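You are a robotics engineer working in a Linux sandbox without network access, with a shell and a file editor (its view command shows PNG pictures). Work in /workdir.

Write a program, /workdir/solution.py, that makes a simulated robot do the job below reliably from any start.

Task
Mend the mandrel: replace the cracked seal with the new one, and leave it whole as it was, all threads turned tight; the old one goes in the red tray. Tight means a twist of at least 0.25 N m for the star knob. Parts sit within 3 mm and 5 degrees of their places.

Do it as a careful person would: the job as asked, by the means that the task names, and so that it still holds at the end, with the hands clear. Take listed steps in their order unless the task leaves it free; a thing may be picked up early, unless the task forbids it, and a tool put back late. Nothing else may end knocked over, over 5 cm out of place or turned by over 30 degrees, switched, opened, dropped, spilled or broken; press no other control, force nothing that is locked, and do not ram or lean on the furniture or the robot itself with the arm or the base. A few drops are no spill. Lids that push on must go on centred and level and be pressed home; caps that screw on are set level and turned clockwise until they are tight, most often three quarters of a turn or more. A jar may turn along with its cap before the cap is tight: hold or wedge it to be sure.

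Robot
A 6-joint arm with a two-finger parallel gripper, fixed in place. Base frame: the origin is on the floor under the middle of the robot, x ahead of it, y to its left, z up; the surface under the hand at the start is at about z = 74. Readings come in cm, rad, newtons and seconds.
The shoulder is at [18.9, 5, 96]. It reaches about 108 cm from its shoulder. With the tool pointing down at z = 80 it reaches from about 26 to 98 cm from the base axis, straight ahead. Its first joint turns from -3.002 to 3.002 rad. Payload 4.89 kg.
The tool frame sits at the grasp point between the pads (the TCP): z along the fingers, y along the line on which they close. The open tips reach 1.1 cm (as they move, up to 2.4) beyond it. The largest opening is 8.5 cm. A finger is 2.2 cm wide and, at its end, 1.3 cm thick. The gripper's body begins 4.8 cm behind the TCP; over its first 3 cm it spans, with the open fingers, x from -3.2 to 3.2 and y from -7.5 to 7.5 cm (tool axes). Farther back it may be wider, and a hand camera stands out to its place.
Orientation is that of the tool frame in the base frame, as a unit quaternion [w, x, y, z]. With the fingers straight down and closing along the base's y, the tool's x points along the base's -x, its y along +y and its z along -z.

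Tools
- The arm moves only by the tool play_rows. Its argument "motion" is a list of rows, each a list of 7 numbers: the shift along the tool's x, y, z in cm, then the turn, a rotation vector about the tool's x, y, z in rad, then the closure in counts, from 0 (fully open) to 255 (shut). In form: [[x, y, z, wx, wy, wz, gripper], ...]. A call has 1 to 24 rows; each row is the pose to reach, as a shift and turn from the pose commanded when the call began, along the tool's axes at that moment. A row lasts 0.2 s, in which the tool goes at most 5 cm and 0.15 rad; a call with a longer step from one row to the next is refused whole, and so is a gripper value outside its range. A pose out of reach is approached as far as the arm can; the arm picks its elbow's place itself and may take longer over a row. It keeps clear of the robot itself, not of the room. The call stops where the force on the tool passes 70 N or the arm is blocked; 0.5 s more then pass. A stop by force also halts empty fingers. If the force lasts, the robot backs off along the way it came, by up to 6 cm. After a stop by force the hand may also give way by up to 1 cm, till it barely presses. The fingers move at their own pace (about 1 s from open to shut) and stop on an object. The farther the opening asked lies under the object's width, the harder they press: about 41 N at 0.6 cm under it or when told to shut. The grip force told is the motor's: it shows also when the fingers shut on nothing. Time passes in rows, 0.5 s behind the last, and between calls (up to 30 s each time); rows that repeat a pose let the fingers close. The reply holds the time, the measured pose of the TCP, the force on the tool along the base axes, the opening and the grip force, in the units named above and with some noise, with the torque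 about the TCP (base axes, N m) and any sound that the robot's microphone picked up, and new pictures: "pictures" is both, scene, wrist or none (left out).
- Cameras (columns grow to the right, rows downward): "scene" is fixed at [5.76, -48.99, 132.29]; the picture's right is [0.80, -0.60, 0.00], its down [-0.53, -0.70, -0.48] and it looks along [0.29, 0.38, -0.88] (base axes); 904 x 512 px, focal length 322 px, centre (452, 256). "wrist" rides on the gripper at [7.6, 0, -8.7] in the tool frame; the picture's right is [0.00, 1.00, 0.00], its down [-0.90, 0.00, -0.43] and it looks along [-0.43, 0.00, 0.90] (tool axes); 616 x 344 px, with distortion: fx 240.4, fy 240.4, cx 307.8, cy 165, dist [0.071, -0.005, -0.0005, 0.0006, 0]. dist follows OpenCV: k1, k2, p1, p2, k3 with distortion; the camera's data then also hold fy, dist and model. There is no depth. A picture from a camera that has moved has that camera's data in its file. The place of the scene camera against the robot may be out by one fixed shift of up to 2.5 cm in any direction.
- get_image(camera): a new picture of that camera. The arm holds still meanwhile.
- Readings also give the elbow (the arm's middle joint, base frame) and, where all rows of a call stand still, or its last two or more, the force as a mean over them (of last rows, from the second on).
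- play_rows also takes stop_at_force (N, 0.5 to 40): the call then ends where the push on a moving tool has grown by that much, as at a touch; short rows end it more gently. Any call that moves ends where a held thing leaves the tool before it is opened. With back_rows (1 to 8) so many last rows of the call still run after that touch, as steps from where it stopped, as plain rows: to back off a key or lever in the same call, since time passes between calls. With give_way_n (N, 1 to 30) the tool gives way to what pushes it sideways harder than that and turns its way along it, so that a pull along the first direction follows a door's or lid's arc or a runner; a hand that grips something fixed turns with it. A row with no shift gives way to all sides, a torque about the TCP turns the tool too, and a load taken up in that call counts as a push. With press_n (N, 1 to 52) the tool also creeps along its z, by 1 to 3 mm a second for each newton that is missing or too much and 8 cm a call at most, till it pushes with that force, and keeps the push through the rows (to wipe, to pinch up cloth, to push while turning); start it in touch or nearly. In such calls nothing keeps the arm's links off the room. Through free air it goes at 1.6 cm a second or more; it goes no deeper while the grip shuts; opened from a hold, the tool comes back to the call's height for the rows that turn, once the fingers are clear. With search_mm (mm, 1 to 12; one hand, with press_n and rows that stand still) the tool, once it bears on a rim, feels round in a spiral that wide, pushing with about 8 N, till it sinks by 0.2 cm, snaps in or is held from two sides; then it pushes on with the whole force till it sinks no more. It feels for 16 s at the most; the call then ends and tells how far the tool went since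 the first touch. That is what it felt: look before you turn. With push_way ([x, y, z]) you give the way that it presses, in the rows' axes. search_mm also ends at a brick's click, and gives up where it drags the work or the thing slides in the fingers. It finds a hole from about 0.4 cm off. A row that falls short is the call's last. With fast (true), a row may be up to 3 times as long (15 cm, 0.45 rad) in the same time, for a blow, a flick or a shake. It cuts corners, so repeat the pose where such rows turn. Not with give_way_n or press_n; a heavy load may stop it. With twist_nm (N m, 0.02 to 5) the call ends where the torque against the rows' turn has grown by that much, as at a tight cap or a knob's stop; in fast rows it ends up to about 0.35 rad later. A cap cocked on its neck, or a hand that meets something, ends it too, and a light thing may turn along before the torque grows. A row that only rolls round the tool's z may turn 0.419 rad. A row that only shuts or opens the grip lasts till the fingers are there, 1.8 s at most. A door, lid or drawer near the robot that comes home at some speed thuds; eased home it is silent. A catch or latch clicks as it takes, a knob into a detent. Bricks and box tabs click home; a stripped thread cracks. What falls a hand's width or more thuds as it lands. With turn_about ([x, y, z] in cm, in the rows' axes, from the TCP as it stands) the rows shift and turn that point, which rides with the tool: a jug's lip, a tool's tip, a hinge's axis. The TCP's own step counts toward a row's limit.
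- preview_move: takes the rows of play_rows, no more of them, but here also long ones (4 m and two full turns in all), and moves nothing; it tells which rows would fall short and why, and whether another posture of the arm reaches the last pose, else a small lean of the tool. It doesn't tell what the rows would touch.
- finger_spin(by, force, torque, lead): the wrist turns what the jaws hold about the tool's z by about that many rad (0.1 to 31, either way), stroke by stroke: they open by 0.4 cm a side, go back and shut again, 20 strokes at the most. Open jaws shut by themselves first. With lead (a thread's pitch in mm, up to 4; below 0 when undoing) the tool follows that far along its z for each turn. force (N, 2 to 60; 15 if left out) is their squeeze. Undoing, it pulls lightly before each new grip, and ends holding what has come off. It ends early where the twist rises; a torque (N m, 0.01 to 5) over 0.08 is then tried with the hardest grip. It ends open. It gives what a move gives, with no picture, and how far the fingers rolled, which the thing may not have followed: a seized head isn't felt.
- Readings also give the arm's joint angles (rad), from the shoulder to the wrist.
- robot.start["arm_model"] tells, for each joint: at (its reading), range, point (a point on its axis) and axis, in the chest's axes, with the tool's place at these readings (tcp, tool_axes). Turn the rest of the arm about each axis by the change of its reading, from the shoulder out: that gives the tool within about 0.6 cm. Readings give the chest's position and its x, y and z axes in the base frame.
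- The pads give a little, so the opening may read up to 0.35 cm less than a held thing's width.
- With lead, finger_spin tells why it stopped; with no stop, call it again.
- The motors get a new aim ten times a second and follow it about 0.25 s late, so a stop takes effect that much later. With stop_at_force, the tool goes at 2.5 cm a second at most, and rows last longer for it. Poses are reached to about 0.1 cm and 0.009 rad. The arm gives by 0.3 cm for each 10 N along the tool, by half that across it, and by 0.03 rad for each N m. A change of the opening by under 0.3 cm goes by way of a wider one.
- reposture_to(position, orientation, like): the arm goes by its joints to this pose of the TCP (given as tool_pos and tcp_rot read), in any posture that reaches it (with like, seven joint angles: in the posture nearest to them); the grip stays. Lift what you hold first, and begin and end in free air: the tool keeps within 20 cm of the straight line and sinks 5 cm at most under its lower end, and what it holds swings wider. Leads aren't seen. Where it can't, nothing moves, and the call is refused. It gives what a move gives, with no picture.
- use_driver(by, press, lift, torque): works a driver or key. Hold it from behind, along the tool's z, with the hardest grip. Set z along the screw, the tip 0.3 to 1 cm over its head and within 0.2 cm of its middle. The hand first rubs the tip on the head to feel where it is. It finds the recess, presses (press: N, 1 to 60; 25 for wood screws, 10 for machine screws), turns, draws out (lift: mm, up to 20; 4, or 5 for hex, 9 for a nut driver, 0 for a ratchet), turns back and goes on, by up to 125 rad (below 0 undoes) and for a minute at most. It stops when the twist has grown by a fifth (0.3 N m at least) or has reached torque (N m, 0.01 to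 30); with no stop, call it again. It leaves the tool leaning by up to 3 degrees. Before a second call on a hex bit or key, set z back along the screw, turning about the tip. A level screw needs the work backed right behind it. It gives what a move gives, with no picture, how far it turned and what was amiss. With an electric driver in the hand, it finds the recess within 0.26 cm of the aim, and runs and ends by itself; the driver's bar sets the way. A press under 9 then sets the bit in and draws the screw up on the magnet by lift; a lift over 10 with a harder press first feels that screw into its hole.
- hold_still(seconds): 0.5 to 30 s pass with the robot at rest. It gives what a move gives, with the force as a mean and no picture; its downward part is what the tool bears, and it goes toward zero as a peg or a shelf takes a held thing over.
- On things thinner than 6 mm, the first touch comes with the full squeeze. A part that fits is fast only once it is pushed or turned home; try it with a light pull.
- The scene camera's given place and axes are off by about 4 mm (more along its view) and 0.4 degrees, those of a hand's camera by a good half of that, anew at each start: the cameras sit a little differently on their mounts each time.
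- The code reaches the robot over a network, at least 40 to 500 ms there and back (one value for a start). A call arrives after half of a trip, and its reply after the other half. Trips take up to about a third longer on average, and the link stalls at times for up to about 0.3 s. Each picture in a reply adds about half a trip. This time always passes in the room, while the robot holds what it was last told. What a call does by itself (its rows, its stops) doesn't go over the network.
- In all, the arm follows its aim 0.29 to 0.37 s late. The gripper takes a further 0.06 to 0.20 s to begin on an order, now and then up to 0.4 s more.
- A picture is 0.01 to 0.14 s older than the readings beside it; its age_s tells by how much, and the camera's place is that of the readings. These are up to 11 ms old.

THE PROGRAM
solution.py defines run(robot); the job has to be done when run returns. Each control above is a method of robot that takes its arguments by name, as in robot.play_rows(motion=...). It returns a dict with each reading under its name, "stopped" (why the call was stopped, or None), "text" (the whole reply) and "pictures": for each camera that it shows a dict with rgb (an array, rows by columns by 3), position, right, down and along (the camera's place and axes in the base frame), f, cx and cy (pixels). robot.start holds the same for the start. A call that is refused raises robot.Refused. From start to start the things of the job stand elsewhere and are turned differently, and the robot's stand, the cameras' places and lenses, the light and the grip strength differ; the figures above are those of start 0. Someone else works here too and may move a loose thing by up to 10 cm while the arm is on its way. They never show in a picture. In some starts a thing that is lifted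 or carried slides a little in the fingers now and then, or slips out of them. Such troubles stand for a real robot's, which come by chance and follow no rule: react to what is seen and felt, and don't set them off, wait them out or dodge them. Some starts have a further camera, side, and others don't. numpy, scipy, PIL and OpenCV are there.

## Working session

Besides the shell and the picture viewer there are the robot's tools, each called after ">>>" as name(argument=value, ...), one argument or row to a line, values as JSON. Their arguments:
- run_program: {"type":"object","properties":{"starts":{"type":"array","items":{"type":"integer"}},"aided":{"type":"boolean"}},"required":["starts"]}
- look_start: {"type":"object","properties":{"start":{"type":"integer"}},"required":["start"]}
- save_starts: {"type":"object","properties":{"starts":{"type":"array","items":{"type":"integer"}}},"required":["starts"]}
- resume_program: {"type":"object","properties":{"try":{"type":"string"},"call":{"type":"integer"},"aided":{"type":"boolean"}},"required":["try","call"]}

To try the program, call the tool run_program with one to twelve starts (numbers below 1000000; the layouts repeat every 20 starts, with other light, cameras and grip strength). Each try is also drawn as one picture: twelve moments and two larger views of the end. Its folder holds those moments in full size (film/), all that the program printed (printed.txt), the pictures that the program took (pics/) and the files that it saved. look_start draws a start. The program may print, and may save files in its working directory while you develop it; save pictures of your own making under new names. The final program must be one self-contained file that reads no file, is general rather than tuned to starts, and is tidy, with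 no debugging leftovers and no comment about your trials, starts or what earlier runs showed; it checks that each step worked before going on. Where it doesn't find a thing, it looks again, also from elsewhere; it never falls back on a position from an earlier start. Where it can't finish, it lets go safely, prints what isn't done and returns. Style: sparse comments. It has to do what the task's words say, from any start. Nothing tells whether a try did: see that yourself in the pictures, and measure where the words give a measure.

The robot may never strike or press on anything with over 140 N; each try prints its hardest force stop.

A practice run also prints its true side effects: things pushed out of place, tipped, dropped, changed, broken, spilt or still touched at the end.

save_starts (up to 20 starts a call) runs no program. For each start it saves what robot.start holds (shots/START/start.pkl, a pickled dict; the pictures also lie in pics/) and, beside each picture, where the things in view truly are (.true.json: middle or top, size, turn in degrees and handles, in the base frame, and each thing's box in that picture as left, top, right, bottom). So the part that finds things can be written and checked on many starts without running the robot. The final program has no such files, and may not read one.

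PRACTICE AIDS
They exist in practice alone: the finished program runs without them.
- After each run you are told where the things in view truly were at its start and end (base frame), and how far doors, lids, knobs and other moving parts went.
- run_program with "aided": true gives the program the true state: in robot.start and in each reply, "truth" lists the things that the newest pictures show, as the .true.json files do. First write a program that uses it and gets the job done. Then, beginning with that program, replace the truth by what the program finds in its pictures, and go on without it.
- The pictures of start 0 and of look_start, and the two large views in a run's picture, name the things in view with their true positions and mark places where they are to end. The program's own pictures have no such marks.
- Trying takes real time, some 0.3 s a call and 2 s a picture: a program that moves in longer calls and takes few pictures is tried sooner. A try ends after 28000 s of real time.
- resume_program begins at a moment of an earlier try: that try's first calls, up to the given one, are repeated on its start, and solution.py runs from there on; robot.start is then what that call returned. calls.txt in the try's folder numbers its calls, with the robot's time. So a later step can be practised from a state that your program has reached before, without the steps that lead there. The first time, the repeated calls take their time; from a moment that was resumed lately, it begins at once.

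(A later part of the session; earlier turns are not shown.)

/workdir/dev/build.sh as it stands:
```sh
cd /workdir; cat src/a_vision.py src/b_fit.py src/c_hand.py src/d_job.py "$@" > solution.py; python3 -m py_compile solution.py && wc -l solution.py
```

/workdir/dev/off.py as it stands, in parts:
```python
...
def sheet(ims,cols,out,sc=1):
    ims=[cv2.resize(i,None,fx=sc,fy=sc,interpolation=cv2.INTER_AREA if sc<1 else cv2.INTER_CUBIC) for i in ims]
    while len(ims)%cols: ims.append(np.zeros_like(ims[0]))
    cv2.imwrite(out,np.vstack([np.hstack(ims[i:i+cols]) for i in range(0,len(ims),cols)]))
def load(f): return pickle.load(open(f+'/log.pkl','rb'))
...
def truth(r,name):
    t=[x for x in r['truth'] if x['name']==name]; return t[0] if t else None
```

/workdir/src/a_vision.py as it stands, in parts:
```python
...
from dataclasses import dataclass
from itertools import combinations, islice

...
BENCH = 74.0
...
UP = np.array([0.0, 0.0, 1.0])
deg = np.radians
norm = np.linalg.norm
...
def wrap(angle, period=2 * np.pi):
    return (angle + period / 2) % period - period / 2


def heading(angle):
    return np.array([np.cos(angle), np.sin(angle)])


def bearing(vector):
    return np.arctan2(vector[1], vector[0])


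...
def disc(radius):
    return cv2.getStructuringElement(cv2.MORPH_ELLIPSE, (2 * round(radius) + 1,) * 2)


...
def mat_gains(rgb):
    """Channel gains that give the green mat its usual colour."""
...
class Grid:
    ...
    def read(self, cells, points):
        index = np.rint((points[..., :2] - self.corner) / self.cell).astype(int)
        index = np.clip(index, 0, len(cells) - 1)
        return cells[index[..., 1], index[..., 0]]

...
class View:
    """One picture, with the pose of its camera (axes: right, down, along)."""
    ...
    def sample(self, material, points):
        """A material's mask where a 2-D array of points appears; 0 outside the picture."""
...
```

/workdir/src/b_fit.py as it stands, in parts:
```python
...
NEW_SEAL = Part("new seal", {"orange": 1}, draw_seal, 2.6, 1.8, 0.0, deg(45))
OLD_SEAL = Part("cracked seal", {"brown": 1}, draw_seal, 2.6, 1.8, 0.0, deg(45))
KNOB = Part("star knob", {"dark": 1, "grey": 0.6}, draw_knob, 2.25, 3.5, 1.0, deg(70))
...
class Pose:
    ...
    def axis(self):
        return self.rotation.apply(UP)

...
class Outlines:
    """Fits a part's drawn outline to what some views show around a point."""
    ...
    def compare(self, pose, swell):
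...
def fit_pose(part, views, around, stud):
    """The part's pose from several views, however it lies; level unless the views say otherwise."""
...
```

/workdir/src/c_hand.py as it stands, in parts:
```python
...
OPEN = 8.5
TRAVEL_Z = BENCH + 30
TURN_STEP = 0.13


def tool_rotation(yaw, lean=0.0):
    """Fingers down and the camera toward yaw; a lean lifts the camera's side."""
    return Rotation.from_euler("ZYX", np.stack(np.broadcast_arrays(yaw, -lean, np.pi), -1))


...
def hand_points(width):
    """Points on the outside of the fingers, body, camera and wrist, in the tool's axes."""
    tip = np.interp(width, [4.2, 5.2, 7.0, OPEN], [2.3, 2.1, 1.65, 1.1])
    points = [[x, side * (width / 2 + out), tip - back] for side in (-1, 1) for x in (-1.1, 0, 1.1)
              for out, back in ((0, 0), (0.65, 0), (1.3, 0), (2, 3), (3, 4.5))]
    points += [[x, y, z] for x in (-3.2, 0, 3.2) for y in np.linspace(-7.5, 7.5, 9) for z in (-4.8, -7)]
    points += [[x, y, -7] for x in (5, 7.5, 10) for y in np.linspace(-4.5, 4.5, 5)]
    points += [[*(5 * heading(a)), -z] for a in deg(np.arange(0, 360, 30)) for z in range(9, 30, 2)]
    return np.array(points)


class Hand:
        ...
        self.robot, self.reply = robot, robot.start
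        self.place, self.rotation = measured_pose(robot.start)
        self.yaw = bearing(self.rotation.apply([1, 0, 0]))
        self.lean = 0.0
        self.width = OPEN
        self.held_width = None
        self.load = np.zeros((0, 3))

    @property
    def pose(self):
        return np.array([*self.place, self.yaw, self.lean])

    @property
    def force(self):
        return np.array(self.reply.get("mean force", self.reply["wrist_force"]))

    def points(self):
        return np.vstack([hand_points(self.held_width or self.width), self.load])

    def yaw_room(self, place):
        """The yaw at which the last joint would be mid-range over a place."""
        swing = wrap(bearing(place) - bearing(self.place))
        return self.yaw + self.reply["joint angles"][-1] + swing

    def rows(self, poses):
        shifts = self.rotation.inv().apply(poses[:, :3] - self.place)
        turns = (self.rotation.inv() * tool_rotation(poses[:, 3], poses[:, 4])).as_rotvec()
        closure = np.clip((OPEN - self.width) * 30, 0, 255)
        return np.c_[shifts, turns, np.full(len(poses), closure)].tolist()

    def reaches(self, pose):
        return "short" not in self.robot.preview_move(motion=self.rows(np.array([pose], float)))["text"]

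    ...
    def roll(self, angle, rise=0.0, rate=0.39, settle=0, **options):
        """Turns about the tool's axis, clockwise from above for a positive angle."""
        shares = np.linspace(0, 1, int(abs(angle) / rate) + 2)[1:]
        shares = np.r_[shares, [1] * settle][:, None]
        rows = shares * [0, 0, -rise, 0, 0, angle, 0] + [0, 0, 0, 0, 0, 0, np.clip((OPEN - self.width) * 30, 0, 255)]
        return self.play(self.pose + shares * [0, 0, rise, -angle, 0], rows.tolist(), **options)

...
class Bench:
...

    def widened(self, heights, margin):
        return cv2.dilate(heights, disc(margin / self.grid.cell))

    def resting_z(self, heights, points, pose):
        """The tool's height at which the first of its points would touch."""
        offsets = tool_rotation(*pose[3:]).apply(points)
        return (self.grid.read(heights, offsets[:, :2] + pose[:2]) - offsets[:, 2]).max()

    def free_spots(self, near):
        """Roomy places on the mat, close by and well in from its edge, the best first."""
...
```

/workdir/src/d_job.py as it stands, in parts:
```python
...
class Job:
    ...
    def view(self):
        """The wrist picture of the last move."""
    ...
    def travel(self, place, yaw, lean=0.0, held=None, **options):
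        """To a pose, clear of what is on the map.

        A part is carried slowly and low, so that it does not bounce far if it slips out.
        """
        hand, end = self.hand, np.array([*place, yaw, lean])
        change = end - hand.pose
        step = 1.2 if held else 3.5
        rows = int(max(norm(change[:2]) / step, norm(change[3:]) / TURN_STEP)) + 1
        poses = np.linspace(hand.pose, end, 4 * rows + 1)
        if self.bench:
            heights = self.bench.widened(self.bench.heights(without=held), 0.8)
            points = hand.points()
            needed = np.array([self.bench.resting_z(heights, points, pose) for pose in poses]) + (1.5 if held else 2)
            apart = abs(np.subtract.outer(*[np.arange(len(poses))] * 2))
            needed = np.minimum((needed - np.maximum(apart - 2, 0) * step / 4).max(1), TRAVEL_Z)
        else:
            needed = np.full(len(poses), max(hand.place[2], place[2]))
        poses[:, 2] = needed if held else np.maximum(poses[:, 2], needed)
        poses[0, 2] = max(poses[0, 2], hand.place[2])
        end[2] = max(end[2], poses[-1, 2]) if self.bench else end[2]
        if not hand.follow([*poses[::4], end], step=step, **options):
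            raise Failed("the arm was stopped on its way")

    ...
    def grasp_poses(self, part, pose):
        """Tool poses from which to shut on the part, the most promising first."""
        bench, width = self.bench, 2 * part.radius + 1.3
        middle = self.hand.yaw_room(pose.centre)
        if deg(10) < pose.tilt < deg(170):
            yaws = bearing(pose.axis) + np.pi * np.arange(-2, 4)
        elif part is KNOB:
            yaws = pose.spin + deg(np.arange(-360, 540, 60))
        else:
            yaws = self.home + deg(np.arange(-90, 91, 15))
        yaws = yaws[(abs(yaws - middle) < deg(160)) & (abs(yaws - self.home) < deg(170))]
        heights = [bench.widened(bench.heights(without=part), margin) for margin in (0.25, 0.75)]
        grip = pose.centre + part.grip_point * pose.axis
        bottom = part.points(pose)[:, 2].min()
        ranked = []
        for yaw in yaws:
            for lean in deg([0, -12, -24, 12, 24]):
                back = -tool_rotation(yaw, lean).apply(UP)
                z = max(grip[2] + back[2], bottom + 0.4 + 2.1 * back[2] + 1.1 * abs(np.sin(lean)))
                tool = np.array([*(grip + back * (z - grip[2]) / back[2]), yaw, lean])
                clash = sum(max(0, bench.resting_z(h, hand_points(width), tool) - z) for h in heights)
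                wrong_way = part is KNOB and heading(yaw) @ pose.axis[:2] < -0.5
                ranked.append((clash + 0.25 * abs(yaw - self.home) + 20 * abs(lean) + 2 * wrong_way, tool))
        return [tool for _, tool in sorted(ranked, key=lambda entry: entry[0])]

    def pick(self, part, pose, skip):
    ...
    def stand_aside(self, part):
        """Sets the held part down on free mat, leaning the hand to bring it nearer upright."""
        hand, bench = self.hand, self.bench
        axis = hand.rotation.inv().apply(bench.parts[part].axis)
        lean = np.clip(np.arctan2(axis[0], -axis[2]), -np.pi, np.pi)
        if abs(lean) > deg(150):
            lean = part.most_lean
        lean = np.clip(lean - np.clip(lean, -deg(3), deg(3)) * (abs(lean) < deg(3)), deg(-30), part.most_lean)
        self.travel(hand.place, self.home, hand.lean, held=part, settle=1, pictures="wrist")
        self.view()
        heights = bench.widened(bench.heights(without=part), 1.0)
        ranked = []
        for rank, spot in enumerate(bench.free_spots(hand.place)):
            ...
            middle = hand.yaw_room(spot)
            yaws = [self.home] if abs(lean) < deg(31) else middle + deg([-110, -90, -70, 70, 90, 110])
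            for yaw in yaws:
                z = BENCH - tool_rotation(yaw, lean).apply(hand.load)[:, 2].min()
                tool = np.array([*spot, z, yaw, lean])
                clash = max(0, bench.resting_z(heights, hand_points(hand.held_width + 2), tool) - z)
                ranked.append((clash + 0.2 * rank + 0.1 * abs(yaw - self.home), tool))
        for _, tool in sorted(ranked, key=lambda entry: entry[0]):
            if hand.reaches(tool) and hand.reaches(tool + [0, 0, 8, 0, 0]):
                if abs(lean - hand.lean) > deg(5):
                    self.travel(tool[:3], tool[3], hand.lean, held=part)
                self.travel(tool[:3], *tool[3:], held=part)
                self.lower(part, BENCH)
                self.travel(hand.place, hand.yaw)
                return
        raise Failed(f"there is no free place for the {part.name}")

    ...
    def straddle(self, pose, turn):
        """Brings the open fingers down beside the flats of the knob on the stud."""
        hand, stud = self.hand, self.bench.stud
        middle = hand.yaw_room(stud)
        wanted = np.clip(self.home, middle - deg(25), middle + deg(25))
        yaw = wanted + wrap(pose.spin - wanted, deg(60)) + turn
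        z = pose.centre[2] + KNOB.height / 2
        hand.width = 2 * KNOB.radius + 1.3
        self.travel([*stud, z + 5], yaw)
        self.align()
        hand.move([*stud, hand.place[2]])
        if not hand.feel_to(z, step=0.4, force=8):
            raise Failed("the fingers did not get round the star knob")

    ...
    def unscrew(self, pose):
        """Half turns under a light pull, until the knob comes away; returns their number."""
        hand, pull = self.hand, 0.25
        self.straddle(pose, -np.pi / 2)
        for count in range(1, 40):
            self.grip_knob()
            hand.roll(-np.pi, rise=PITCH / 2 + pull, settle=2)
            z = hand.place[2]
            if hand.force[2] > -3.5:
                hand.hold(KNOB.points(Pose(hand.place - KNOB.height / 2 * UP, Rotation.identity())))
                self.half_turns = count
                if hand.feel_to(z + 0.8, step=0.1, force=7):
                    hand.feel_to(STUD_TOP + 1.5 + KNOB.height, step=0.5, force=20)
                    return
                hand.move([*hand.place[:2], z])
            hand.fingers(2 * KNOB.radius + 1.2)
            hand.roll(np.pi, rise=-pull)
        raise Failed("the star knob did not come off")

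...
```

```bash
cd /workdir && sed -n '84,135p' runs/013_start3/log.txt | cut -c1-215
```

```text
92 take_knob_off.after_slip.move t 235.7 p [46.92, -45.74, 89.27] yaw 90 lean -0 F [-1.1, -1.1, 0.2] Mz -0.05 w 0.01
93 take_knob_off.after_slip.travel t 237.4 p [46.92, -45.74, 89.24] yaw 90 lean 0 F [-0.3, -0.3, -0.9] Mz -0.02 w 0.01
  # after_slip star knob <[58.8, -42.5, 75.7] tilt 180 yaw -68.0> -> None cpu 0.2
95 overviews.look.travel t 241.3 p [46.87, -45.76, 95.99] yaw 90 lean 0 F [0.09, 0.39, 0.42] Mz 0.0 w 8.52
97 inspect.look.travel t 246.4 p [58.93, -42.7, 87.0] yaw 5 lean 0 F [0.28, -0.18, 0.05] Mz 0.03 w 8.52
99 inspect.look.travel t 250.8 p [58.93, -42.68, 86.95] yaw 94 lean -0 F [0.8, 0.7, 0.1] Mz 0.0 w 8.52
100 inspect.look.travel t 254.4 p [58.97, -42.68, 87.14] yaw 175 lean 0 F [0.15, -0.21, 0.15] Mz 0.0 w 8.52
102 inspect.look.travel t 259.2 p [58.91, -42.63, 87.03] yaw 90 lean -0 F [0.14, -0.12, -0.21] Mz -0.01 w 8.52
  # fit_pose star knob <[58.8, -42.5, 75.7] tilt 180 yaw -68.0> [ 58.75 -42.56  76.5 ] [ 39.99 -46.04] -> Pose [ 58.75 -42.52  75.77] tilt 180 spin -157 match 0.86 misfit 0.21 cpu 12.3
  # inspect star knob <[58.8, -42.5, 75.7] tilt 180 yaw -68.0> [ 58.97 -42.59] -> Pose [ 58.75 -42.52  75.75] tilt 180 spin -157 match 0.86 misfit 0.21 cpu 13.9
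104 bring.pick.travel t 275.7 p [58.69, -42.56, 82.4] yaw 83 lean 0 F [-0.03, 0.21, -0.16] Mz 0.05 w 5.83
  # hover star knob <[58.8, -42.5, 75.7] tilt 180 yaw -68.0> Pose [ 58.86 -42.66  75.75] tilt 180 spin -157 match 0.93 misfit 0.22 moved [ 0.11 -0.14  0.  ]
105 bring.pick.move t 277.3 p [58.85, -42.65, 82.51] yaw 83 lean 0 F [-0.4, 0.5, -0.1] Mz -0.01 w 5.83
106 pick.feel_to.move t 282.3 p [58.85, -42.64, 76.59] yaw 83 lean 0 F [0.0, -0.2, 0.2] Mz 0.03 w 5.83
107 pick.fingers.roll t 284.7 p [58.85, -42.64, 76.61] yaw 83 lean 0 F [-0.15, -0.17, 0.03] Mz 0.01 w 4.3
108 pick.feel_to.move t 286.3 p [58.96, -42.69, 77.94] yaw 83 lean 0 F [0.4, -0.4, -1.3] Mz -0.02 w 4.3
  # pick star knob <[58.9, -42.5, 77.2] tilt 180 yaw -68.0> Pose [ 58.75 -42.52  75.75] tilt 180 spin -157 match 0.86 misfit 0.21 -> True cpu 0.9
109 bring.stand_aside.travel t 288.3 p [59.0, -42.73, 77.99] yaw 90 lean 0 F [0.35, 0.13, -0.67] Mz 0.01 w 4.3
  # free_spots [ 58.9  -42.68  78.  ] -> [[ 60.74 -51.29], [ 67.49 -43.04], [ 51.74 -46.54], [ 51.49 -37.79]] cpu 0.3
112 bring.stand_aside.travel t 293.4 p [60.72, -51.41, 78.08] yaw 16 lean 0 F [-0.9, 0.3, -0.9] Mz 0.0 w 4.3
113 bring.stand_aside.travel t 296.9 p [60.79, -51.16, 78.61] yaw 16 lean 70 F [0.4, 0.3, -0.4] Mz 0.01 w 4.3
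114 lower.feel_to.move t 299.2 p [60.85, -51.18, 77.91] yaw 16 lean 69 F [0.7, -0.7, -1.1] Mz -0.01 w 4.3 stopped in row 7: the force on the tool changed by as much as was aske
115 release.fingers.roll t 300.8 p [60.65, -51.19, 77.81] yaw 16 lean 70 F [1.26, -0.09, 1.63] Mz -0.01 w 6.05
116 release.feel_to.move t 302.4 p [60.67, -51.2, 79.19] yaw 15 lean 70 F [0.5, -0.2, 0.5] Mz 0.02 w 6.05
117 lower.release.move t 303.9 p [60.71, -51.27, 84.28] yaw 15 lean 70 F [0.4, 0.2, -0.3] Mz -0.01 w 6.05
118 bring.stand_aside.travel t 307.5 p [60.73, -51.27, 84.3] yaw 16 lean 1 F [-1.0, 0.2, -0.3] Mz -0.02 w 6.05
  # stand_aside star knob <[64.4, -49.7, 75.7] tilt 180 yaw -130.0> -> None cpu 1.5
120 overviews.look.travel t 312.0 p [61.22, -51.25, 95.89] yaw 90 lean 0 F [0.18, -0.07, 0.17] Mz 0.02 w 8.51
122 inspect.look.travel t 316.9 p [64.44, -49.78, 87.04] yaw 5 lean 0 F [-0.24, -0.23, 0.0] Mz -0.01 w 8.51
124 inspect.look.travel t 321.4 p [64.44, -49.77, 87.03] yaw 94 lean -0 F [0.0, -0.2, -0.4] Mz 0.01 w 8.51
125 inspect.look.travel t 324.9 p [64.46, -49.79, 87.07] yaw 175 lean -0 F [0.01, -0.05, 0.06] Mz -0.05 w 8.51
127 inspect.look.travel t 329.8 p [64.46, -49.8, 87.02] yaw 90 lean 0 F [-0.18, -0.16, -0.01] Mz -0.01 w 8.51
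  # fit_pose star knob <[64.4, -49.7, 75.7] tilt 180 yaw -130.0> [ 64.39 -49.81  76.5 ] [ 39.99 -46.04] -> Pose [ 64.4  -49.74  75.9 ] tilt 180 spin -158 match 0.89 misfit 0.21 cpu 10.0
  # inspect star knob <[64.4, -49.7, 75.7] tilt 180 yaw -130.0> [ 64.56 -49.78] -> Pose [ 64.4  -49.74  75.75] tilt 180 spin -158 match 0.89 misfit 0.21 cpu 11.5
129 bring.pick.travel t 343.4 p [64.29, -49.6, 82.42] yaw 82 lean 0 F [0.03, -0.1, -0.06] Mz -0.01 w 5.84
  # hover star knob <[64.4, -49.7, 75.7] tilt 180 yaw -130.0> Pose [ 64.34 -49.74  75.75] tilt 180 spin -158 match 0.92 misfit 0.27 moved [-0.06  0.01  0.  ]
130 bring.pick.move t 345.1 p [64.39, -49.82, 82.39] yaw 82 lean 0 F [0.8, 0.2, 0.3] Mz 0.02 w 5.84
131 pick.feel_to.move t 350.1 p [64.46, -49.68, 76.32] yaw 82 lean 0 F [1.0, 0.0, 0.4] Mz -0.02 w 5.84
132 pick.fingers.roll t 352.5 p [64.45, -49.69, 76.36] yaw 82 lean 0 F [0.05, 0.02, 0.07] Mz 0.02 w 4.31
133 pick.feel_to.move t 354.1 p [64.43, -49.67, 77.88] yaw 82 lean 0 F [0.4, 0.2, 0.6] Mz 0.01 w 4.31
  # pick star knob <[64.4, -49.7, 77.3] tilt 180 yaw -130.0> Pose [ 64.4  -49.74  75.75] tilt 180 spin -158 match 0.89 misfit 0.21 -> True cpu 0.9
134 bring.stand_aside.travel t 356.2 p [64.45, -49.8, 77.89] yaw 90 lean 0 F [0.2, -0.18, -0.97] Mz -0.01 w 4.31
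  # free_spots [ 64.37 -49.76  77.97] -> [[ 55.99 -46.79], [ 60.24 -42.04], [ 67.99 -41.79], [ 58.99 -54.04]] cpu 0.2
137 bring.stand_aside.travel t 362.2 p [56.06, -46.77, 77.84] yaw -163 lean 0 F [0.5, 0.0, -1.8] Mz -0.03 w 4.31
138 bring.stand_aside.travel t 365.8 p [56.07, -46.83, 78.57] yaw -163 lean 70 F [0.1, 0.3, -1.8] Mz 0.03 w 4.31
139 lower.feel_to.move t 368.9 p [55.94, -46.79, 76.94] yaw -163 lean 70 F [0.4, 0.1, 1.5] Mz -0.05 w 4.31 stopped in row 11: the force on the tool changed by as much as was ask
140 release.fingers.roll t 370.5 p [55.94, -46.79, 76.94] yaw -163 lean 70 F [0.3, -0.19, 0.02] Mz -0.02 w 6.03
141 release.feel_to.move t 372.1 p [56.07, -46.87, 78.36] yaw -163 lean 70 F [0.5, 0.0, 0.1] Mz 0.01 w 6.03
142 lower.release.move t 373.6 p [56.11, -46.82, 83.45] yaw -163 lean 70 F [-0.3, 0.2, 0.5] Mz -0.01 w 6.03
143 bring.stand_aside.travel t 377.2 p [56.04, -46.77, 83.52] yaw -163 lean 0 F [0.1, 0.6, -1.1] Mz 0.01 w 6.03
  # stand_aside star knob <[57.0, -46.6, 76.3] tilt 88 yaw -77.0> -> None cpu 1.4
145 overviews.look.travel t 382.7 p [55.41, -46.87, 95.96] yaw 90 lean -0 F [-0.23, 0.08, 0.14] Mz 0.01 w 8.51
```

```bash
cd /workdir && python3 - <<'E'
import re
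def sub(f,a,b,n=1):
    s=open(f).read(); assert s.count(a)>=1,(f,a); assert n!=1 or s.count(a)==1,(f,a,s.count(a)); open(f,'w').write(s.replace(a,b))
C='src/c_hand.py'; D='src/d_job.py'
sub(C,'''TURN_STEP = 0.13
''','''TURN_STEP = 0.13
BASE_AXIS = np.array([6.0, 0.0])
WRIST_RADIUS = 5.5
''')
sub(C,'''    """Points on the outside of the fingers, body, camera and wrist, in the tool's axes."""''','''    """Points on the outside of the fingers, body and camera, in the tool's axes."""''')
sub(C,'''    points += [[*(5 * heading(a)), -z] for a in deg(np.arange(0, 360, 30)) for z in range(9, 30, 2)]
    return np.array(points)
''','''    points += [[*(4 * heading(a)), -z] for a in deg(np.arange(0, 360, 20)) for z in range(8, 14)]
    return np.array(points)


def wrist_line(pose):
    """Points along the middle of the arm's three wrist joints, for a pose of the tool."""
    along = tool_rotation(*pose[3:]).apply(UP)
    last = pose[:3] - 24.2 * along
    reach = last[:2] - BASE_AXIS
    across = np.array([*heading(bearing(reach) + np.arccos(min(13.3 / norm(reach), 1))), 0])
    inward = np.cross(across, along)
    middle = last + 10 * inward / norm(inward)
    corners = [last + 10 * along, last, middle, middle - 14 * across]
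    return np.linspace(corners[:-1], corners[1:], 6).reshape(-1, 3)
''')
sub(C,'''    def points(self):
''','''    @property
    def closure(self):
        return 255 * (1 - self.width / OPEN)

    def points(self):
''')
sub(C,'''        closure = np.clip((OPEN - self.width) * 30, 0, 255)
        return np.c_[shifts, turns, np.full(len(poses), closure)].tolist()''','''        return np.c_[shifts, turns, np.full(len(poses), self.closure)].tolist()''')
sub(C,'''[0, 0, 0, 0, 0, 0, np.clip((OPEN - self.width) * 30, 0, 255)]''','''[0, 0, 0, 0, 0, 0, self.closure]''')
sub(C,'''    def widened(self, heights, margin):
        return cv2.dilate(heights, disc(margin / self.grid.cell))

    def resting_z(self, heights, points, pose):
        """The tool's height at which the first of its points would touch."""
        offsets = tool_rotation(*pose[3:]).apply(points)
        return (self.grid.read(heights, offsets[:, :2] + pose[:2]) - offsets[:, 2]).max()

''','''    def resting_z(self, points, poses, margin, without=None):
        """For each pose, the tool's height at which its points or the wrist would first touch."""
        heights = self.heights(without)
        under_tool, under_wrist = (cv2.dilate(heights, disc(r / self.grid.cell)) for r in (margin, WRIST_RADIUS))

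        def depth(pose):
            tool, wrist = pose[:3] + tool_rotation(*pose[3:]).apply(points), wrist_line(pose)
            return max((self.grid.read(under_tool, tool) - tool[:, 2]).max(),
                       (self.grid.read(under_wrist, wrist) - wrist[:, 2]).max() + WRIST_RADIUS)

        return np.array([pose[2] + depth(pose) for pose in poses])

    def clash(self, points, poses, margin, without):
        return np.maximum(self.resting_z(points, poses, margin, without) - poses[:, 2], 0)

''')
sub(D,'''            heights = self.bench.widened(self.bench.heights(without=held), 0.8)
            points = hand.points()
            needed = np.array([self.bench.resting_z(heights, points, pose) for pose in poses]) + (1.5 if held else 2)
''','''            needed = self.bench.resting_z(hand.points(), poses, 0.8, without=held) + (1.5 if held else 2)
''')
sub(D,'''        heights = [bench.widened(bench.heights(without=part), margin) for margin in (0.25, 0.75)]
''','')
sub(D,'''        ranked = []
        for yaw in yaws:
            for lean in deg([0, -12, -24, 12, 24]):
                back = -tool_rotation(yaw, lean).apply(UP)
                z = max(grip[2] + back[2], bottom + 0.4 + 2.1 * back[2] + 1.1 * abs(np.sin(lean)))
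                tool = np.array([*(grip + back * (z - grip[2]) / back[2]), yaw, lean])
                clash = sum(max(0, bench.resting_z(h, hand_points(width), tool) - z) for h in heights)
                wrong_way = part is KNOB and heading(yaw) @ pose.axis[:2] < -0.5
                ranked.append((clash + 0.25 * abs(yaw - self.home) + 20 * abs(lean) + 2 * wrong_way, tool))
        return [tool for _, tool in sorted(ranked, key=lambda entry: entry[0])]
''','''        tools = []
        for yaw, lean in product(yaws, deg([0, -12, -24, 12, 24])):
            back = -tool_rotation(yaw, lean).apply(UP)
            z = max(grip[2] + back[2], bottom + 0.4 + 2.1 * back[2] + 1.1 * abs(np.sin(lean)))
            tools.append([*(grip + back * (z - grip[2]) / back[2]), yaw, lean])
        tools = np.array(tools)
        cost = 0.25 * abs(tools[:, 3] - self.home) + 20 * abs(tools[:, 4])
        cost += sum(bench.clash(hand_points(width), tools, margin, part) for margin in (0.25, 0.75))
        if part is KNOB:
            # The hand leans far only one way, so a lying knob's head should be on the camera's side.
            cost += 2 * (pose.axis[:2] @ heading(tools[:, 3]) < -0.5)
        return tools[np.argsort(cost)]
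''')
s=open(D).read()
a=s.index("        lean = np.clip(np.arctan2(axis[0]"); b=s.index("            if hand.reaches(tool) and hand.reaches(tool + [0, 0, 8")
s=s[:a]+'''        lean = np.arctan2(axis[0], -axis[2])
        lean = part.most_lean if abs(lean) > deg(150) else np.clip(lean, deg(-30), part.most_lean)
        self.travel(hand.place, self.home, hand.lean, held=part, settle=1, pictures="wrist")
        self.view()
        tools, cost = [], []
        for rank, spot in enumerate(bench.free_spots(hand.place)):
            across = hand.yaw_room(spot) + deg([-110, -90, -70, 70, 90, 110])
            for yaw in [self.home] if abs(lean) < deg(3) else across:
                tools.append([*spot, BENCH - tool_rotation(yaw, lean).apply(hand.load)[:, 2].min(), yaw, lean])
                cost.append(0.2 * rank + 0.1 * abs(yaw - self.home))
        tools = np.reshape(tools, (-1, 5))
        for tool in tools[np.argsort(cost + bench.clash(hand_points(hand.held_width + 2), tools, 1.0, part))]:
'''+s[b:]
open(D,'w').write(s)
sub(D,"yaw = wanted + wrap(pose.spin - wanted, deg(60)) + turn","yaw = wanted + turn + wrap(pose.spin - wanted - turn, deg(60))")
sub(D,"hand, pull = self.hand, 0.25","hand, pull = self.hand, 0.4")
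sub('src/a_vision.py',"combinations, islice","combinations, islice, product")
E
sed -i 's/l\[:70\]/l[:90]/' dev/tail.py; sh dev/build.sh dev/tail.py; sed -n '20,84p' runs/013_start3/log.txt | cut -c1-190 | awk 'NR<22 || NR>52'; python3 - <<'E'
import json,pickle
for s in range(20):
    t={x['name']:x for x in json.load(open(f'/workdir/shots/{s}/pics/000_scene.true.json'))['things']}
    r=pickle.load(open(f'/workdir/shots/{s}/start.pkl','rb'))
    print(s,r['tool_pos'],r['joint angles'],{k:(v['centre'],v['yaw']) for k,v in t.items() if k in('new seal','star knob','tray')}, list(r['pictures']))
E
```

```text
1181 solution.py
28 unscrew.straddle.move t 78.2 p [40.02, -45.89, 87.31] yaw -0 lean -0 F [0.9, 0.3, -0.6] Mz -0.02 w 5.84
29 straddle.feel_to.move t 81.8 p [40.0, -45.87, 82.43] yaw -0 lean -0 F [0.3, -0.9, 0.1] Mz -0.01 w 5.84
30 grip_knob.fingers.roll t 84.2 p [39.95, -46.04, 82.49] yaw -0 lean 0 F [-0.07, -2.61, 0.56] Mz -0.05 w 4.53
31 take_knob_off.unscrew.roll t 87.4 p [40.09, -46.12, 82.54] yaw 180 lean -0 F [3.63, -5.8, -1.31] Mz 0.02 w 4.53
32 unscrew.feel_to.move t 88.8 p [40.09, -46.12, 82.54] yaw 180 lean -0 F [0.7, -3.0, -0.2] Mz 0.0 w 4.53 stopped in row 3: the force on the tool changed by as much as was aske
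33 take_knob_off.unscrew.move t 90.0 p [40.09, -46.12, 82.54] yaw 180 lean -0 F [3.5, -9.0, -4.7] Mz -0.05 w 4.53
34 unscrew.fingers.roll t 92.4 p [40.09, -46.12, 82.55] yaw 180 lean -0 F [-0.15, -0.19, -0.02] Mz -0.01 w 5.73
35 take_knob_off.unscrew.roll t 95.2 p [40.04, -45.93, 82.54] yaw -0 lean 0 F [0.0, -0.3, -0.8] Mz -0.01 w 5.73
36 grip_knob.fingers.roll t 97.6 p [40.02, -45.89, 82.54] yaw -0 lean 0 F [-0.15, -1.96, 1.42] Mz -0.02 w 4.5
37 take_knob_off.unscrew.roll t 100.8 p [39.96, -46.03, 82.73] yaw 180 lean 0 F [3.96, -5.6, -4.39] Mz 0.0 w 4.5
38 unscrew.fingers.roll t 103.6 p [39.96, -46.03, 82.73] yaw 180 lean 0 F [0.12, -0.21, 0.14] Mz 0.0 w 5.7
39 take_knob_off.unscrew.roll t 106.4 p [39.96, -45.87, 82.62] yaw -0 lean 0 F [0.4, -0.4, 0.3] Mz -0.01 w 5.7
40 grip_knob.fingers.roll t 108.8 p [40.08, -45.98, 82.58] yaw -0 lean 0 F [-0.22, -1.95, 1.4] Mz 0.03 w 4.52
41 take_knob_off.unscrew.roll t 112.0 p [40.05, -45.96, 82.76] yaw 180 lean -0 F [0.47, -4.33, 0.06] Mz -0.05 w 4.52
42 unscrew.feel_to.move t 113.8 p [40.05, -45.96, 82.76] yaw 180 lean -0 F [0.0, -1.5, 0.2] Mz 0.03 w 4.52 stopped in row 5: the force on the tool changed by as much as was aske
43 take_knob_off.unscrew.move t 115.0 p [40.05, -45.96, 82.76] yaw 180 lean -0 F [-0.1, -3.6, -2.5] Mz 0.03 w 4.52
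44 unscrew.fingers.roll t 116.8 p [40.05, -45.96, 82.76] yaw 180 lean -0 F [-0.06, -0.14, 0.01] Mz 0.0 w 5.74
45 take_knob_off.unscrew.roll t 119.6 p [39.91, -45.94, 82.72] yaw -0 lean 0 F [0.8, 1.0, 1.2] Mz 0.0 w 5.74
46 grip_knob.fingers.roll t 122.0 p [39.87, -45.93, 82.75] yaw -0 lean 0 F [-0.39, -2.38, 0.0] Mz 0.0 w 4.51
47 take_knob_off.unscrew.roll t 125.2 p [40.08, -46.1, 82.79] yaw 180 lean 0 F [6.24, -3.88, -5.19] Mz 0.0 w 4.51
48 unscrew.fingers.roll t 127.2 p [40.09, -46.1, 82.79] yaw 180 lean 0 F [0.24, -0.16, 0.01] Mz 0.03 w 5.73
80 unscrew.feel_to.move t 209.4 p [39.99, -45.94, 83.46] yaw 180 lean -0 F [0.9, 0.4, -0.7] Mz -0.03 w 4.52 stopped in row 5: the force on the tool changed by as much as was aske
81 take_knob_off.unscrew.move t 210.6 p [39.99, -45.94, 83.46] yaw 180 lean -0 F [4.2, -0.9, -4.4] Mz -0.05 w 4.52
82 unscrew.fingers.roll t 212.4 p [39.99, -45.94, 83.46] yaw 180 lean -0 F [0.02, 0.04, -0.07] Mz -0.04 w 5.73
83 take_knob_off.unscrew.roll t 215.2 p [40.0, -45.86, 83.53] yaw -0 lean -0 F [0.7, -0.1, 0.4] Mz -0.03 w 5.73
84 grip_knob.fingers.roll t 217.6 p [39.98, -45.96, 83.49] yaw -0 lean -0 F [0.17, -2.34, 0.15] Mz 0.0 w 4.53
85 take_knob_off.unscrew.roll t 220.8 p [40.04, -45.94, 83.66] yaw 180 lean -0 F [3.18, -1.06, -0.12] Mz 0.02 w 4.53
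86 unscrew.feel_to.move t 223.4 p [40.03, -45.87, 84.68] yaw 180 lean -0 F [-0.5, -0.4, -1.0] Mz 0.02 w 4.53
87 unscrew.feel_to.move t 225.0 p [39.95, -45.8, 85.81] yaw 180 lean -0 F [0.1, -0.2, -0.9] Mz -0.02 w 4.53
  # unscrew Pose [ 39.94 -46.18  80.71] tilt 0 spin 30 match 0.66 misfit 5.36 -> None cpu 0.6
88 take_knob_off.stand_aside.travel t 229.4 p [40.02, -46.01, 85.82] yaw 90 lean -0 F [0.16, -0.02, -0.69] Mz 0.0 w 4.53
  # free_spots [ 40.   -46.03  85.81] -> [[ 52.49 -45.79], [ 33.49 -56.29], [ 44.74 -56.04], [ 58.24 -47.54]] cpu 0.3
91 take_knob_off.stand_aside.travel t 234.1 p [46.98, -45.69, 83.2] yaw 90 lean -0 F [0.3, -1.3, -0.1] Mz -0.03 w 0.01 stopped in row 11: the held thing left the tool; the commanded pose is
92 take_knob_off.after_slip.move t 235.7 p [46.92, -45.74, 89.27] yaw 90 lean -0 F [-1.1, -1.1, 0.2] Mz -0.05 w 0.01
0 [34.94, -37.25, 106.01] [-1.199, -0.075, 0.0, 1.854, 1.778, 1.571, -1.199] {'new seal': ([53.7, -58.7, 74.9], -89.0), 'star knob': ([35.0, -51.0, 80.9], -180.0), 'tray': ([12.3, -51.7, 75.7], -151.0)} ['scene', 'wrist']
1 [21.01, -49.81, 109.88] [-1.541, 0.031, 0.0, 1.653, 1.684, 1.571, -1.541] {'new seal': ([39.4, -73.6, 74.9], -117.0), 'star knob': ([35.0, -56.0, 80.9], -180.0), 'tray': ([14.2, -67.0, 75.7], -179.0)} ['scene', 'wrist']
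2 [9.54, -49.27, 107.53] [-1.77, -0.024, 0.0, 1.768, 1.744, 1.571, -1.77] {'new seal': ([48.7, -56.4, 74.9], 89.0), 'star knob': ([45.0, -46.0, 80.9], -180.0), 'tray': ([27.5, -42.0, 75.7], 156.0)} ['scene', 'wrist']
3 [40.33, -36.0, 101.53] [-1.082, 0.021, 0.0, 1.881, 1.901, 1.571, -1.082] {'new seal': ([52.0, -54.8, 74.9], 129.0), 'star knob': ([40.0, -46.0, 80.9], -180.0), 'tray': ([22.2, -47.5, 75.7], 162.0)} ['scene', 'wrist']
4 [11.09, -51.3, 107.71] [-1.735, 0.026, 0.0, 1.714, 1.74, 1.571, -1.735] {'new seal': ([59.1, -49.7, 74.9], 83.0), 'star knob': ([45.0, -51.0, 80.9], -180.0), 'tray': ([26.8, -45.5, 75.7], 148.0)} ['scene', 'wrist']
5 [10.6, -42.36, 105.29] [-1.784, -0.187, 0.0, 1.969, 1.782, 1.571, -1.784] {'new seal': ([63.2, -54.0, 74.9], 85.0), 'star knob': ([50.0, -51.0, 80.9], -180.0), 'tray': ([32.1, -41.5, 75.7], -164.0)} ['scene', 'wrist']
6 [41.37, -13.7, 101.49] [-0.73, -0.288, 0.0, 2.143, 1.857, 1.571, -0.73] {'new seal': ([71.8, -64.9, 74.9], -151.0), 'star knob': ([50.0, -51.0, 80.9], 180.0)} ['scene', 'wrist']
7 [38.83, -36.74, 101.3] [-1.117, 0.007, 0.0, 1.901, 1.908, 1.571, -1.117] {'new seal': ([58.6, -64.8, 74.9], 119.0), 'star knob': ([40.0, -56.0, 80.9], -180.0), 'tray': ([21.3, -62.3, 75.7], 169.0)} ['scene', 'wrist']
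8 [36.41, -46.77, 106.52] [-1.237, 0.134, 0.0, 1.627, 1.761, 1.571, -1.237] {'new seal': ([61.4, -49.7, 74.9], 6.0), 'star knob': ([50.0, -51.0, 80.9], -180.0), 'tray': ([34.6, -49.5, 75.7], 176.0)} ['scene', 'wrist']
9 [62.18, -13.53, 101.46] [-0.471, 0.209, 0.0, 1.669, 1.878, 1.571, -0.471] {'new seal': ([53.9, -57.4, 74.9], -86.0), 'star knob': ([35.0, -51.0, 80.9], -180.0)} ['scene', 'wrist']
10 [51.39, -29.3, 108.79] [-0.824, 0.082, 0.0, 1.63, 1.71, 1.571, -0.824] {'new seal': ([35.6, -32.8, 74.9], 123.0), 'star knob': ([45.0, -46.0, 80.9], 180.0)} ['scene', 'wrist']
11 [41.5, -17.91, 106.15] [-0.81, -0.267, 0.0, 2.005, 1.74, 1.573, -0.81] {'new seal': ([55.7, -62.7, 74.9], 122.0), 'star knob': ([40.0, -56.0, 80.9], 180.0)} ['scene', 'wrist']
12 [0.88, -55.96, 110.92] [-1.902, 0.131, 0.0, 1.517, 1.648, 1.571, -1.902] {'new seal': ([38.3, -46.3, 74.9], -38.0), 'star knob': ([30.0, -56.0, 80.9], -180.0), 'tray': ([6.6, -62.9, 75.7], -164.0)} ['scene', 'wrist']
13 [43.44, -39.62, 108.73] [-1.063, 0.094, 0.0, 1.613, 1.707, 1.571, -1.063] {'new seal': ([43.3, -67.0, 74.9], -49.0), 'star knob': ([35.0, -56.0, 80.9], -180.0), 'tray': ([19.2, -48.4, 75.7], 160.0)} ['scene', 'wrist']
14 [26.53, -36.35, 104.47] [-1.386, -0.206, 0.0, 2.007, 1.801, 1.571, -1.386] {'new seal': ([74.1, -55.4, 74.9], -154.0), 'star knob': ([50.0, -61.0, 80.9], -180.0), 'tray': ([30.0, -65.9, 75.7], -168.0)} ['scene', 'wrist']
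15 [7.53, -51.58, 110.48] [-1.803, 0.019, 0.0, 1.648, 1.667, 1.571, -1.803] {'new seal': ([68.9, -37.7, 74.9], -142.0), 'star knob': ([50.0, -46.0, 80.9], -180.0), 'tray': ([32.6, -56.9, 75.7], 176.0)} ['scene', 'wrist']
16 [35.6, -39.52, 107.96] [-1.203, -0.028, 0.0, 1.759, 1.731, 1.571, -1.203] {'new seal': ([51.7, -50.8, 74.9], 173.0), 'star knob': ([40.0, -51.0, 80.9], -180.0), 'tray': ([17.6, -55.8, 75.7], 141.0)} ['scene', 'wrist']
17 [47.62, -11.87, 102.69] [-0.592, -0.152, 0.0, 2.009, 1.857, 1.571, -0.592] {'new seal': ([55.9, -42.1, 74.9], 31.0), 'star knob': ([40.0, -46.0, 80.9], -180.0)} ['scene', 'wrist']
18 [18.96, -39.06, 109.58] [-1.583, -0.241, 0.0, 1.901, 1.66, 1.571, -1.583] {'new seal': ([54.3, -63.9, 74.9], -52.0), 'star knob': ([40.0, -56.0, 80.9], 180.0), 'tray': ([17.2, -64.9, 75.7], 164.0)} ['scene', 'wrist']
19 [35.95, -27.97, 102.27] [-1.084, -0.209, 0.0, 2.065, 1.855, 1.571, -1.084] {'new seal': ([46.6, -54.3, 74.9], -145.0), 'star knob': ([35.0, -51.0, 80.9], -180.0), 'tray': ([12.6, -52.7, 75.7], 152.0)} ['scene', 'wrist']
```

```bash
cd /workdir && cat > dev/t4.py <<'E'
exec(open('dev/off.py').read())
def rec(f): return pickle.load(open(f+'/views.pkl','rb'))
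def rview(r): return View(r['picture'],r['gains'] if r['gains'] is not None else mat_gains(r['picture']['rgb']),r['position'],Rotation.from_matrix(r['rotation']))
def overlay(part,views,pose,k,recs):
    o=Outlines(part,views,pose.centre,k,0.05,5); out=[]
    for i,(d,s,w) in enumerate(o.compare(pose,0)):
        out.append((np.dstack([s,s*0.5+d*0.5,d])*255).astype(np.uint8))
    n=len(part.materials); rows=[]
    for j,(v,r) in enumerate(zip(views,recs)):
        steps=np.arange(-5,5,0.05); sight=(pose.centre-v.position)/norm(pose.centre-v.position); across=np.cross(sight,v.rotation.apply([0,1,0])); across/=norm(across)
        pts=pose.centre+steps[:,None,None]*np.cross(sight,across)+steps[:,None]*across
        v.masks['rgb']=np.ascontiguousarray(r['picture']['rgb'][...,::-1])
        rows.append(np.hstack([v.sample('rgb',pts)]+out[j*n:j*n+n]))
    return np.vstack(rows)
PARTS={'k':KNOB,'o':OLD_SEAL,'n':NEW_SEAL}
if __name__=='__main__':
    ims=[]
    for arg in sys.argv[1:]:
        f,n,p=arg.split(':'); R=rec('runs/'+f); i=[j for j,r in enumerate(R) if r['n']==int(n)][0]; R=R[i-2:i+1]; part=PARTS[p]
        V=[rview(r) for r in R]; t=truth(R[-1],part.name) if R[-1]['truth'] else None; k=R[-1]['stud']
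        c=np.array(t['centre']) if t else np.mean([v.position for v in V[:2]],0)
        t0=time.time(); pose=fit_pose(part,V,np.array([*c[:2]+0.3,76.5]),k)
        print(arg,pose.centre-c,'tilt',np.degrees(pose.tilt).round(),t and t['tilt'],'match %.2f misfit %.2f t %.1f'%(pose.match,pose.misfit,time.time()-t0))
        im=overlay(part,V,pose,k,R); ims.append(np.pad(im,((0,0),(0,600-im.shape[1]),(0,0))))
    sheet(ims,min(len(ims),3),'dev/m.png',0.9)
E
grep -n "inspect star\|inspect new" runs/013_start1/log.txt runs/013_start3/log.txt | cut -c1-200; grep -B1 "fit_pose star" runs/013_start1/log.txt | cut -c1-50
```

```text
runs/013_start1/log.txt:17:  # inspect star knob <[35.0, -56.0, 80.9] tilt 0 yaw -180.0> [ 34.94 -57.4 ] -> Pose [ 35.03 -56.06  80.56] tilt 0 spin 32 match 0.69 misfit 4.97 cpu 10.3
runs/013_start1/log.txt:90:  # inspect star knob <[47.5, -56.1, 75.7] tilt 0 yaw 90.0> [ 47.47 -55.9 ] -> Pose [ 47.44 -56.03  75.75] tilt 0 spin 60 match 0.77 misfit 1.59 cpu 12.4
runs/013_start1/log.txt:132:  # inspect new seal <[39.4, -73.6, 74.9] tilt 0 yaw -117.0> [ 39.21 -72.54] -> Pose [ 39.37 -73.63  74.9 ] tilt 0 spin 1 match 0.93 misfit 0.16 cpu 3.6
runs/013_start1/log.txt:148:  # inspect new seal <[46.6, -70.1, 74.9] tilt 0 yaw -117.0> [ 46.36 -69.87] -> Pose [ 46.62 -70.1   74.9 ] tilt 0 spin 0 match 0.91 misfit 0.24 cpu 4.1
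runs/013_start1/log.txt:174:  # inspect new seal <[35.0, -56.0, 78.3] tilt 0 yaw -117.0> [ 35.03 -56.66] -> Pose [ 35.03 -56.03  78.24] tilt 0 spin -2 match 0.92 misfit 0.22 cpu 3.7
runs/013_start1/log.txt:181:  # inspect star knob <[47.5, -56.1, 75.7] tilt 0 yaw 90.0> [ 47.48 -55.92] -> Pose [ 47.47 -56.11  75.75] tilt 0 spin 60 match 0.78 misfit 1.48 cpu 11.4
runs/013_start1/log.txt:203:  # inspect star knob <[35.0, -56.0, 81.8] tilt 0 yaw 119.0> [ 34.92 -58.1 ] -> Pose [ 35.06 -56.02  81.73] tilt 0 spin 30 match 0.78 misfit 3.43 cpu 11.6
runs/013_start3/log.txt:17:  # inspect star knob <[40.0, -46.0, 80.9] tilt 0 yaw -180.0> [ 39.86 -47.47] -> Pose [ 39.94 -46.18  80.71] tilt 0 spin 30 match 0.66 misfit 5.36 cpu 14.8
runs/013_start3/log.txt:93:  # inspect star knob <[58.8, -42.5, 75.7] tilt 180 yaw -68.0> [ 58.97 -42.59] -> Pose [ 58.75 -42.52  75.75] tilt 180 spin -157 match 0.86 misfit 0.21 cpu 13.9
runs/013_start3/log.txt:117:  # inspect star knob <[64.4, -49.7, 75.7] tilt 180 yaw -130.0> [ 64.56 -49.78] -> Pose [ 64.4  -49.74  75.75] tilt 180 spin -158 match 0.89 misfit 0.21 cpu 11.5
runs/013_start3/log.txt:141:  # inspect star knob <[57.0, -46.6, 76.3] tilt 88 yaw -77.0> [ 56.7  -46.99] -> Pose [ 57.02 -46.68  76.3 ] tilt 88 spin -135 match 0.76 misfit 1.64 cpu 11.9
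runs/013_start3/log.txt:165:  # inspect star knob <[66.5, -45.9, 75.7] tilt 0 yaw 51.0> [ 66.41 -45.74] -> Pose [ 66.53 -46.02  75.75] tilt 0 spin 21 match 0.79 misfit 1.36 cpu 12.8
runs/013_start3/log.txt:207:  # inspect new seal <[52.0, -54.8, 74.9] tilt 0 yaw 129.0> [ 51.56 -53.97] -> Pose [ 51.99 -54.78  74.9 ] tilt 0 spin -2 match 0.93 misfit 0.16 cpu 3.2
runs/013_start3/log.txt:230:  # inspect new seal <[40.0, -46.0, 78.3] tilt 0 yaw 125.0> [ 39.91 -46.73] -> Pose [ 39.95 -45.93  78.48] tilt 0 spin -1 match 0.95 misfit 0.11 cpu 3.7
runs/013_start3/log.txt:237:  # inspect star knob <[66.5, -45.9, 75.7] tilt 0 yaw 51.0> [ 66.51 -45.91] -> Pose [ 66.42 -46.04  75.75] tilt 0 spin 21 match 0.79 misfit 1.28 cpu 10.6
runs/013_start3/log.txt:260:  # inspect star knob <[40.0, -46.0, 81.8] tilt 0 yaw 61.0> [ 39.96 -47.95] -> Pose [ 40.11 -46.02  81.76] tilt 0 spin 31 match 0.80 misfit 3.04 cpu 16.0
25 inspect.look.travel t 49.2 p [34.92, -57.39, 86
  # fit_pose star knob <[35.0, -56.0, 80.9] tilt 0
--
99 inspect.look.travel t 220.0 p [47.45, -55.9, 87
  # fit_pose star knob <[47.5, -56.1, 75.7] tilt 0
--
199 inspect.look.travel t 449.4 p [47.54, -56.04, 
  # fit_pose star knob <[47.5, -56.1, 75.7] tilt 0
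--
221 inspect.look.travel t 503.6 p [34.9, -58.21, 8
  # fit_pose star knob <[35.0, -56.0, 81.8] tilt 0
```

```bash
cd /workdir && python3 dev/t4.py 013_start1:25:k 013_start3:25:k 013_start1:99:k
```

```text
013_start1:25:k [ 0.04 -0.06 -0.4 ] tilt 0.0 0 match 0.69 misfit 4.77 t 12.0
013_start3:25:k [-0.03 -0.19 -0.24] tilt 0.0 0 match 0.65 misfit 5.10 t 13.9
013_start1:99:k [-0.06  0.07 -0.14] tilt 0.0 0 match 0.77 misfit 1.51 t 11.3
```

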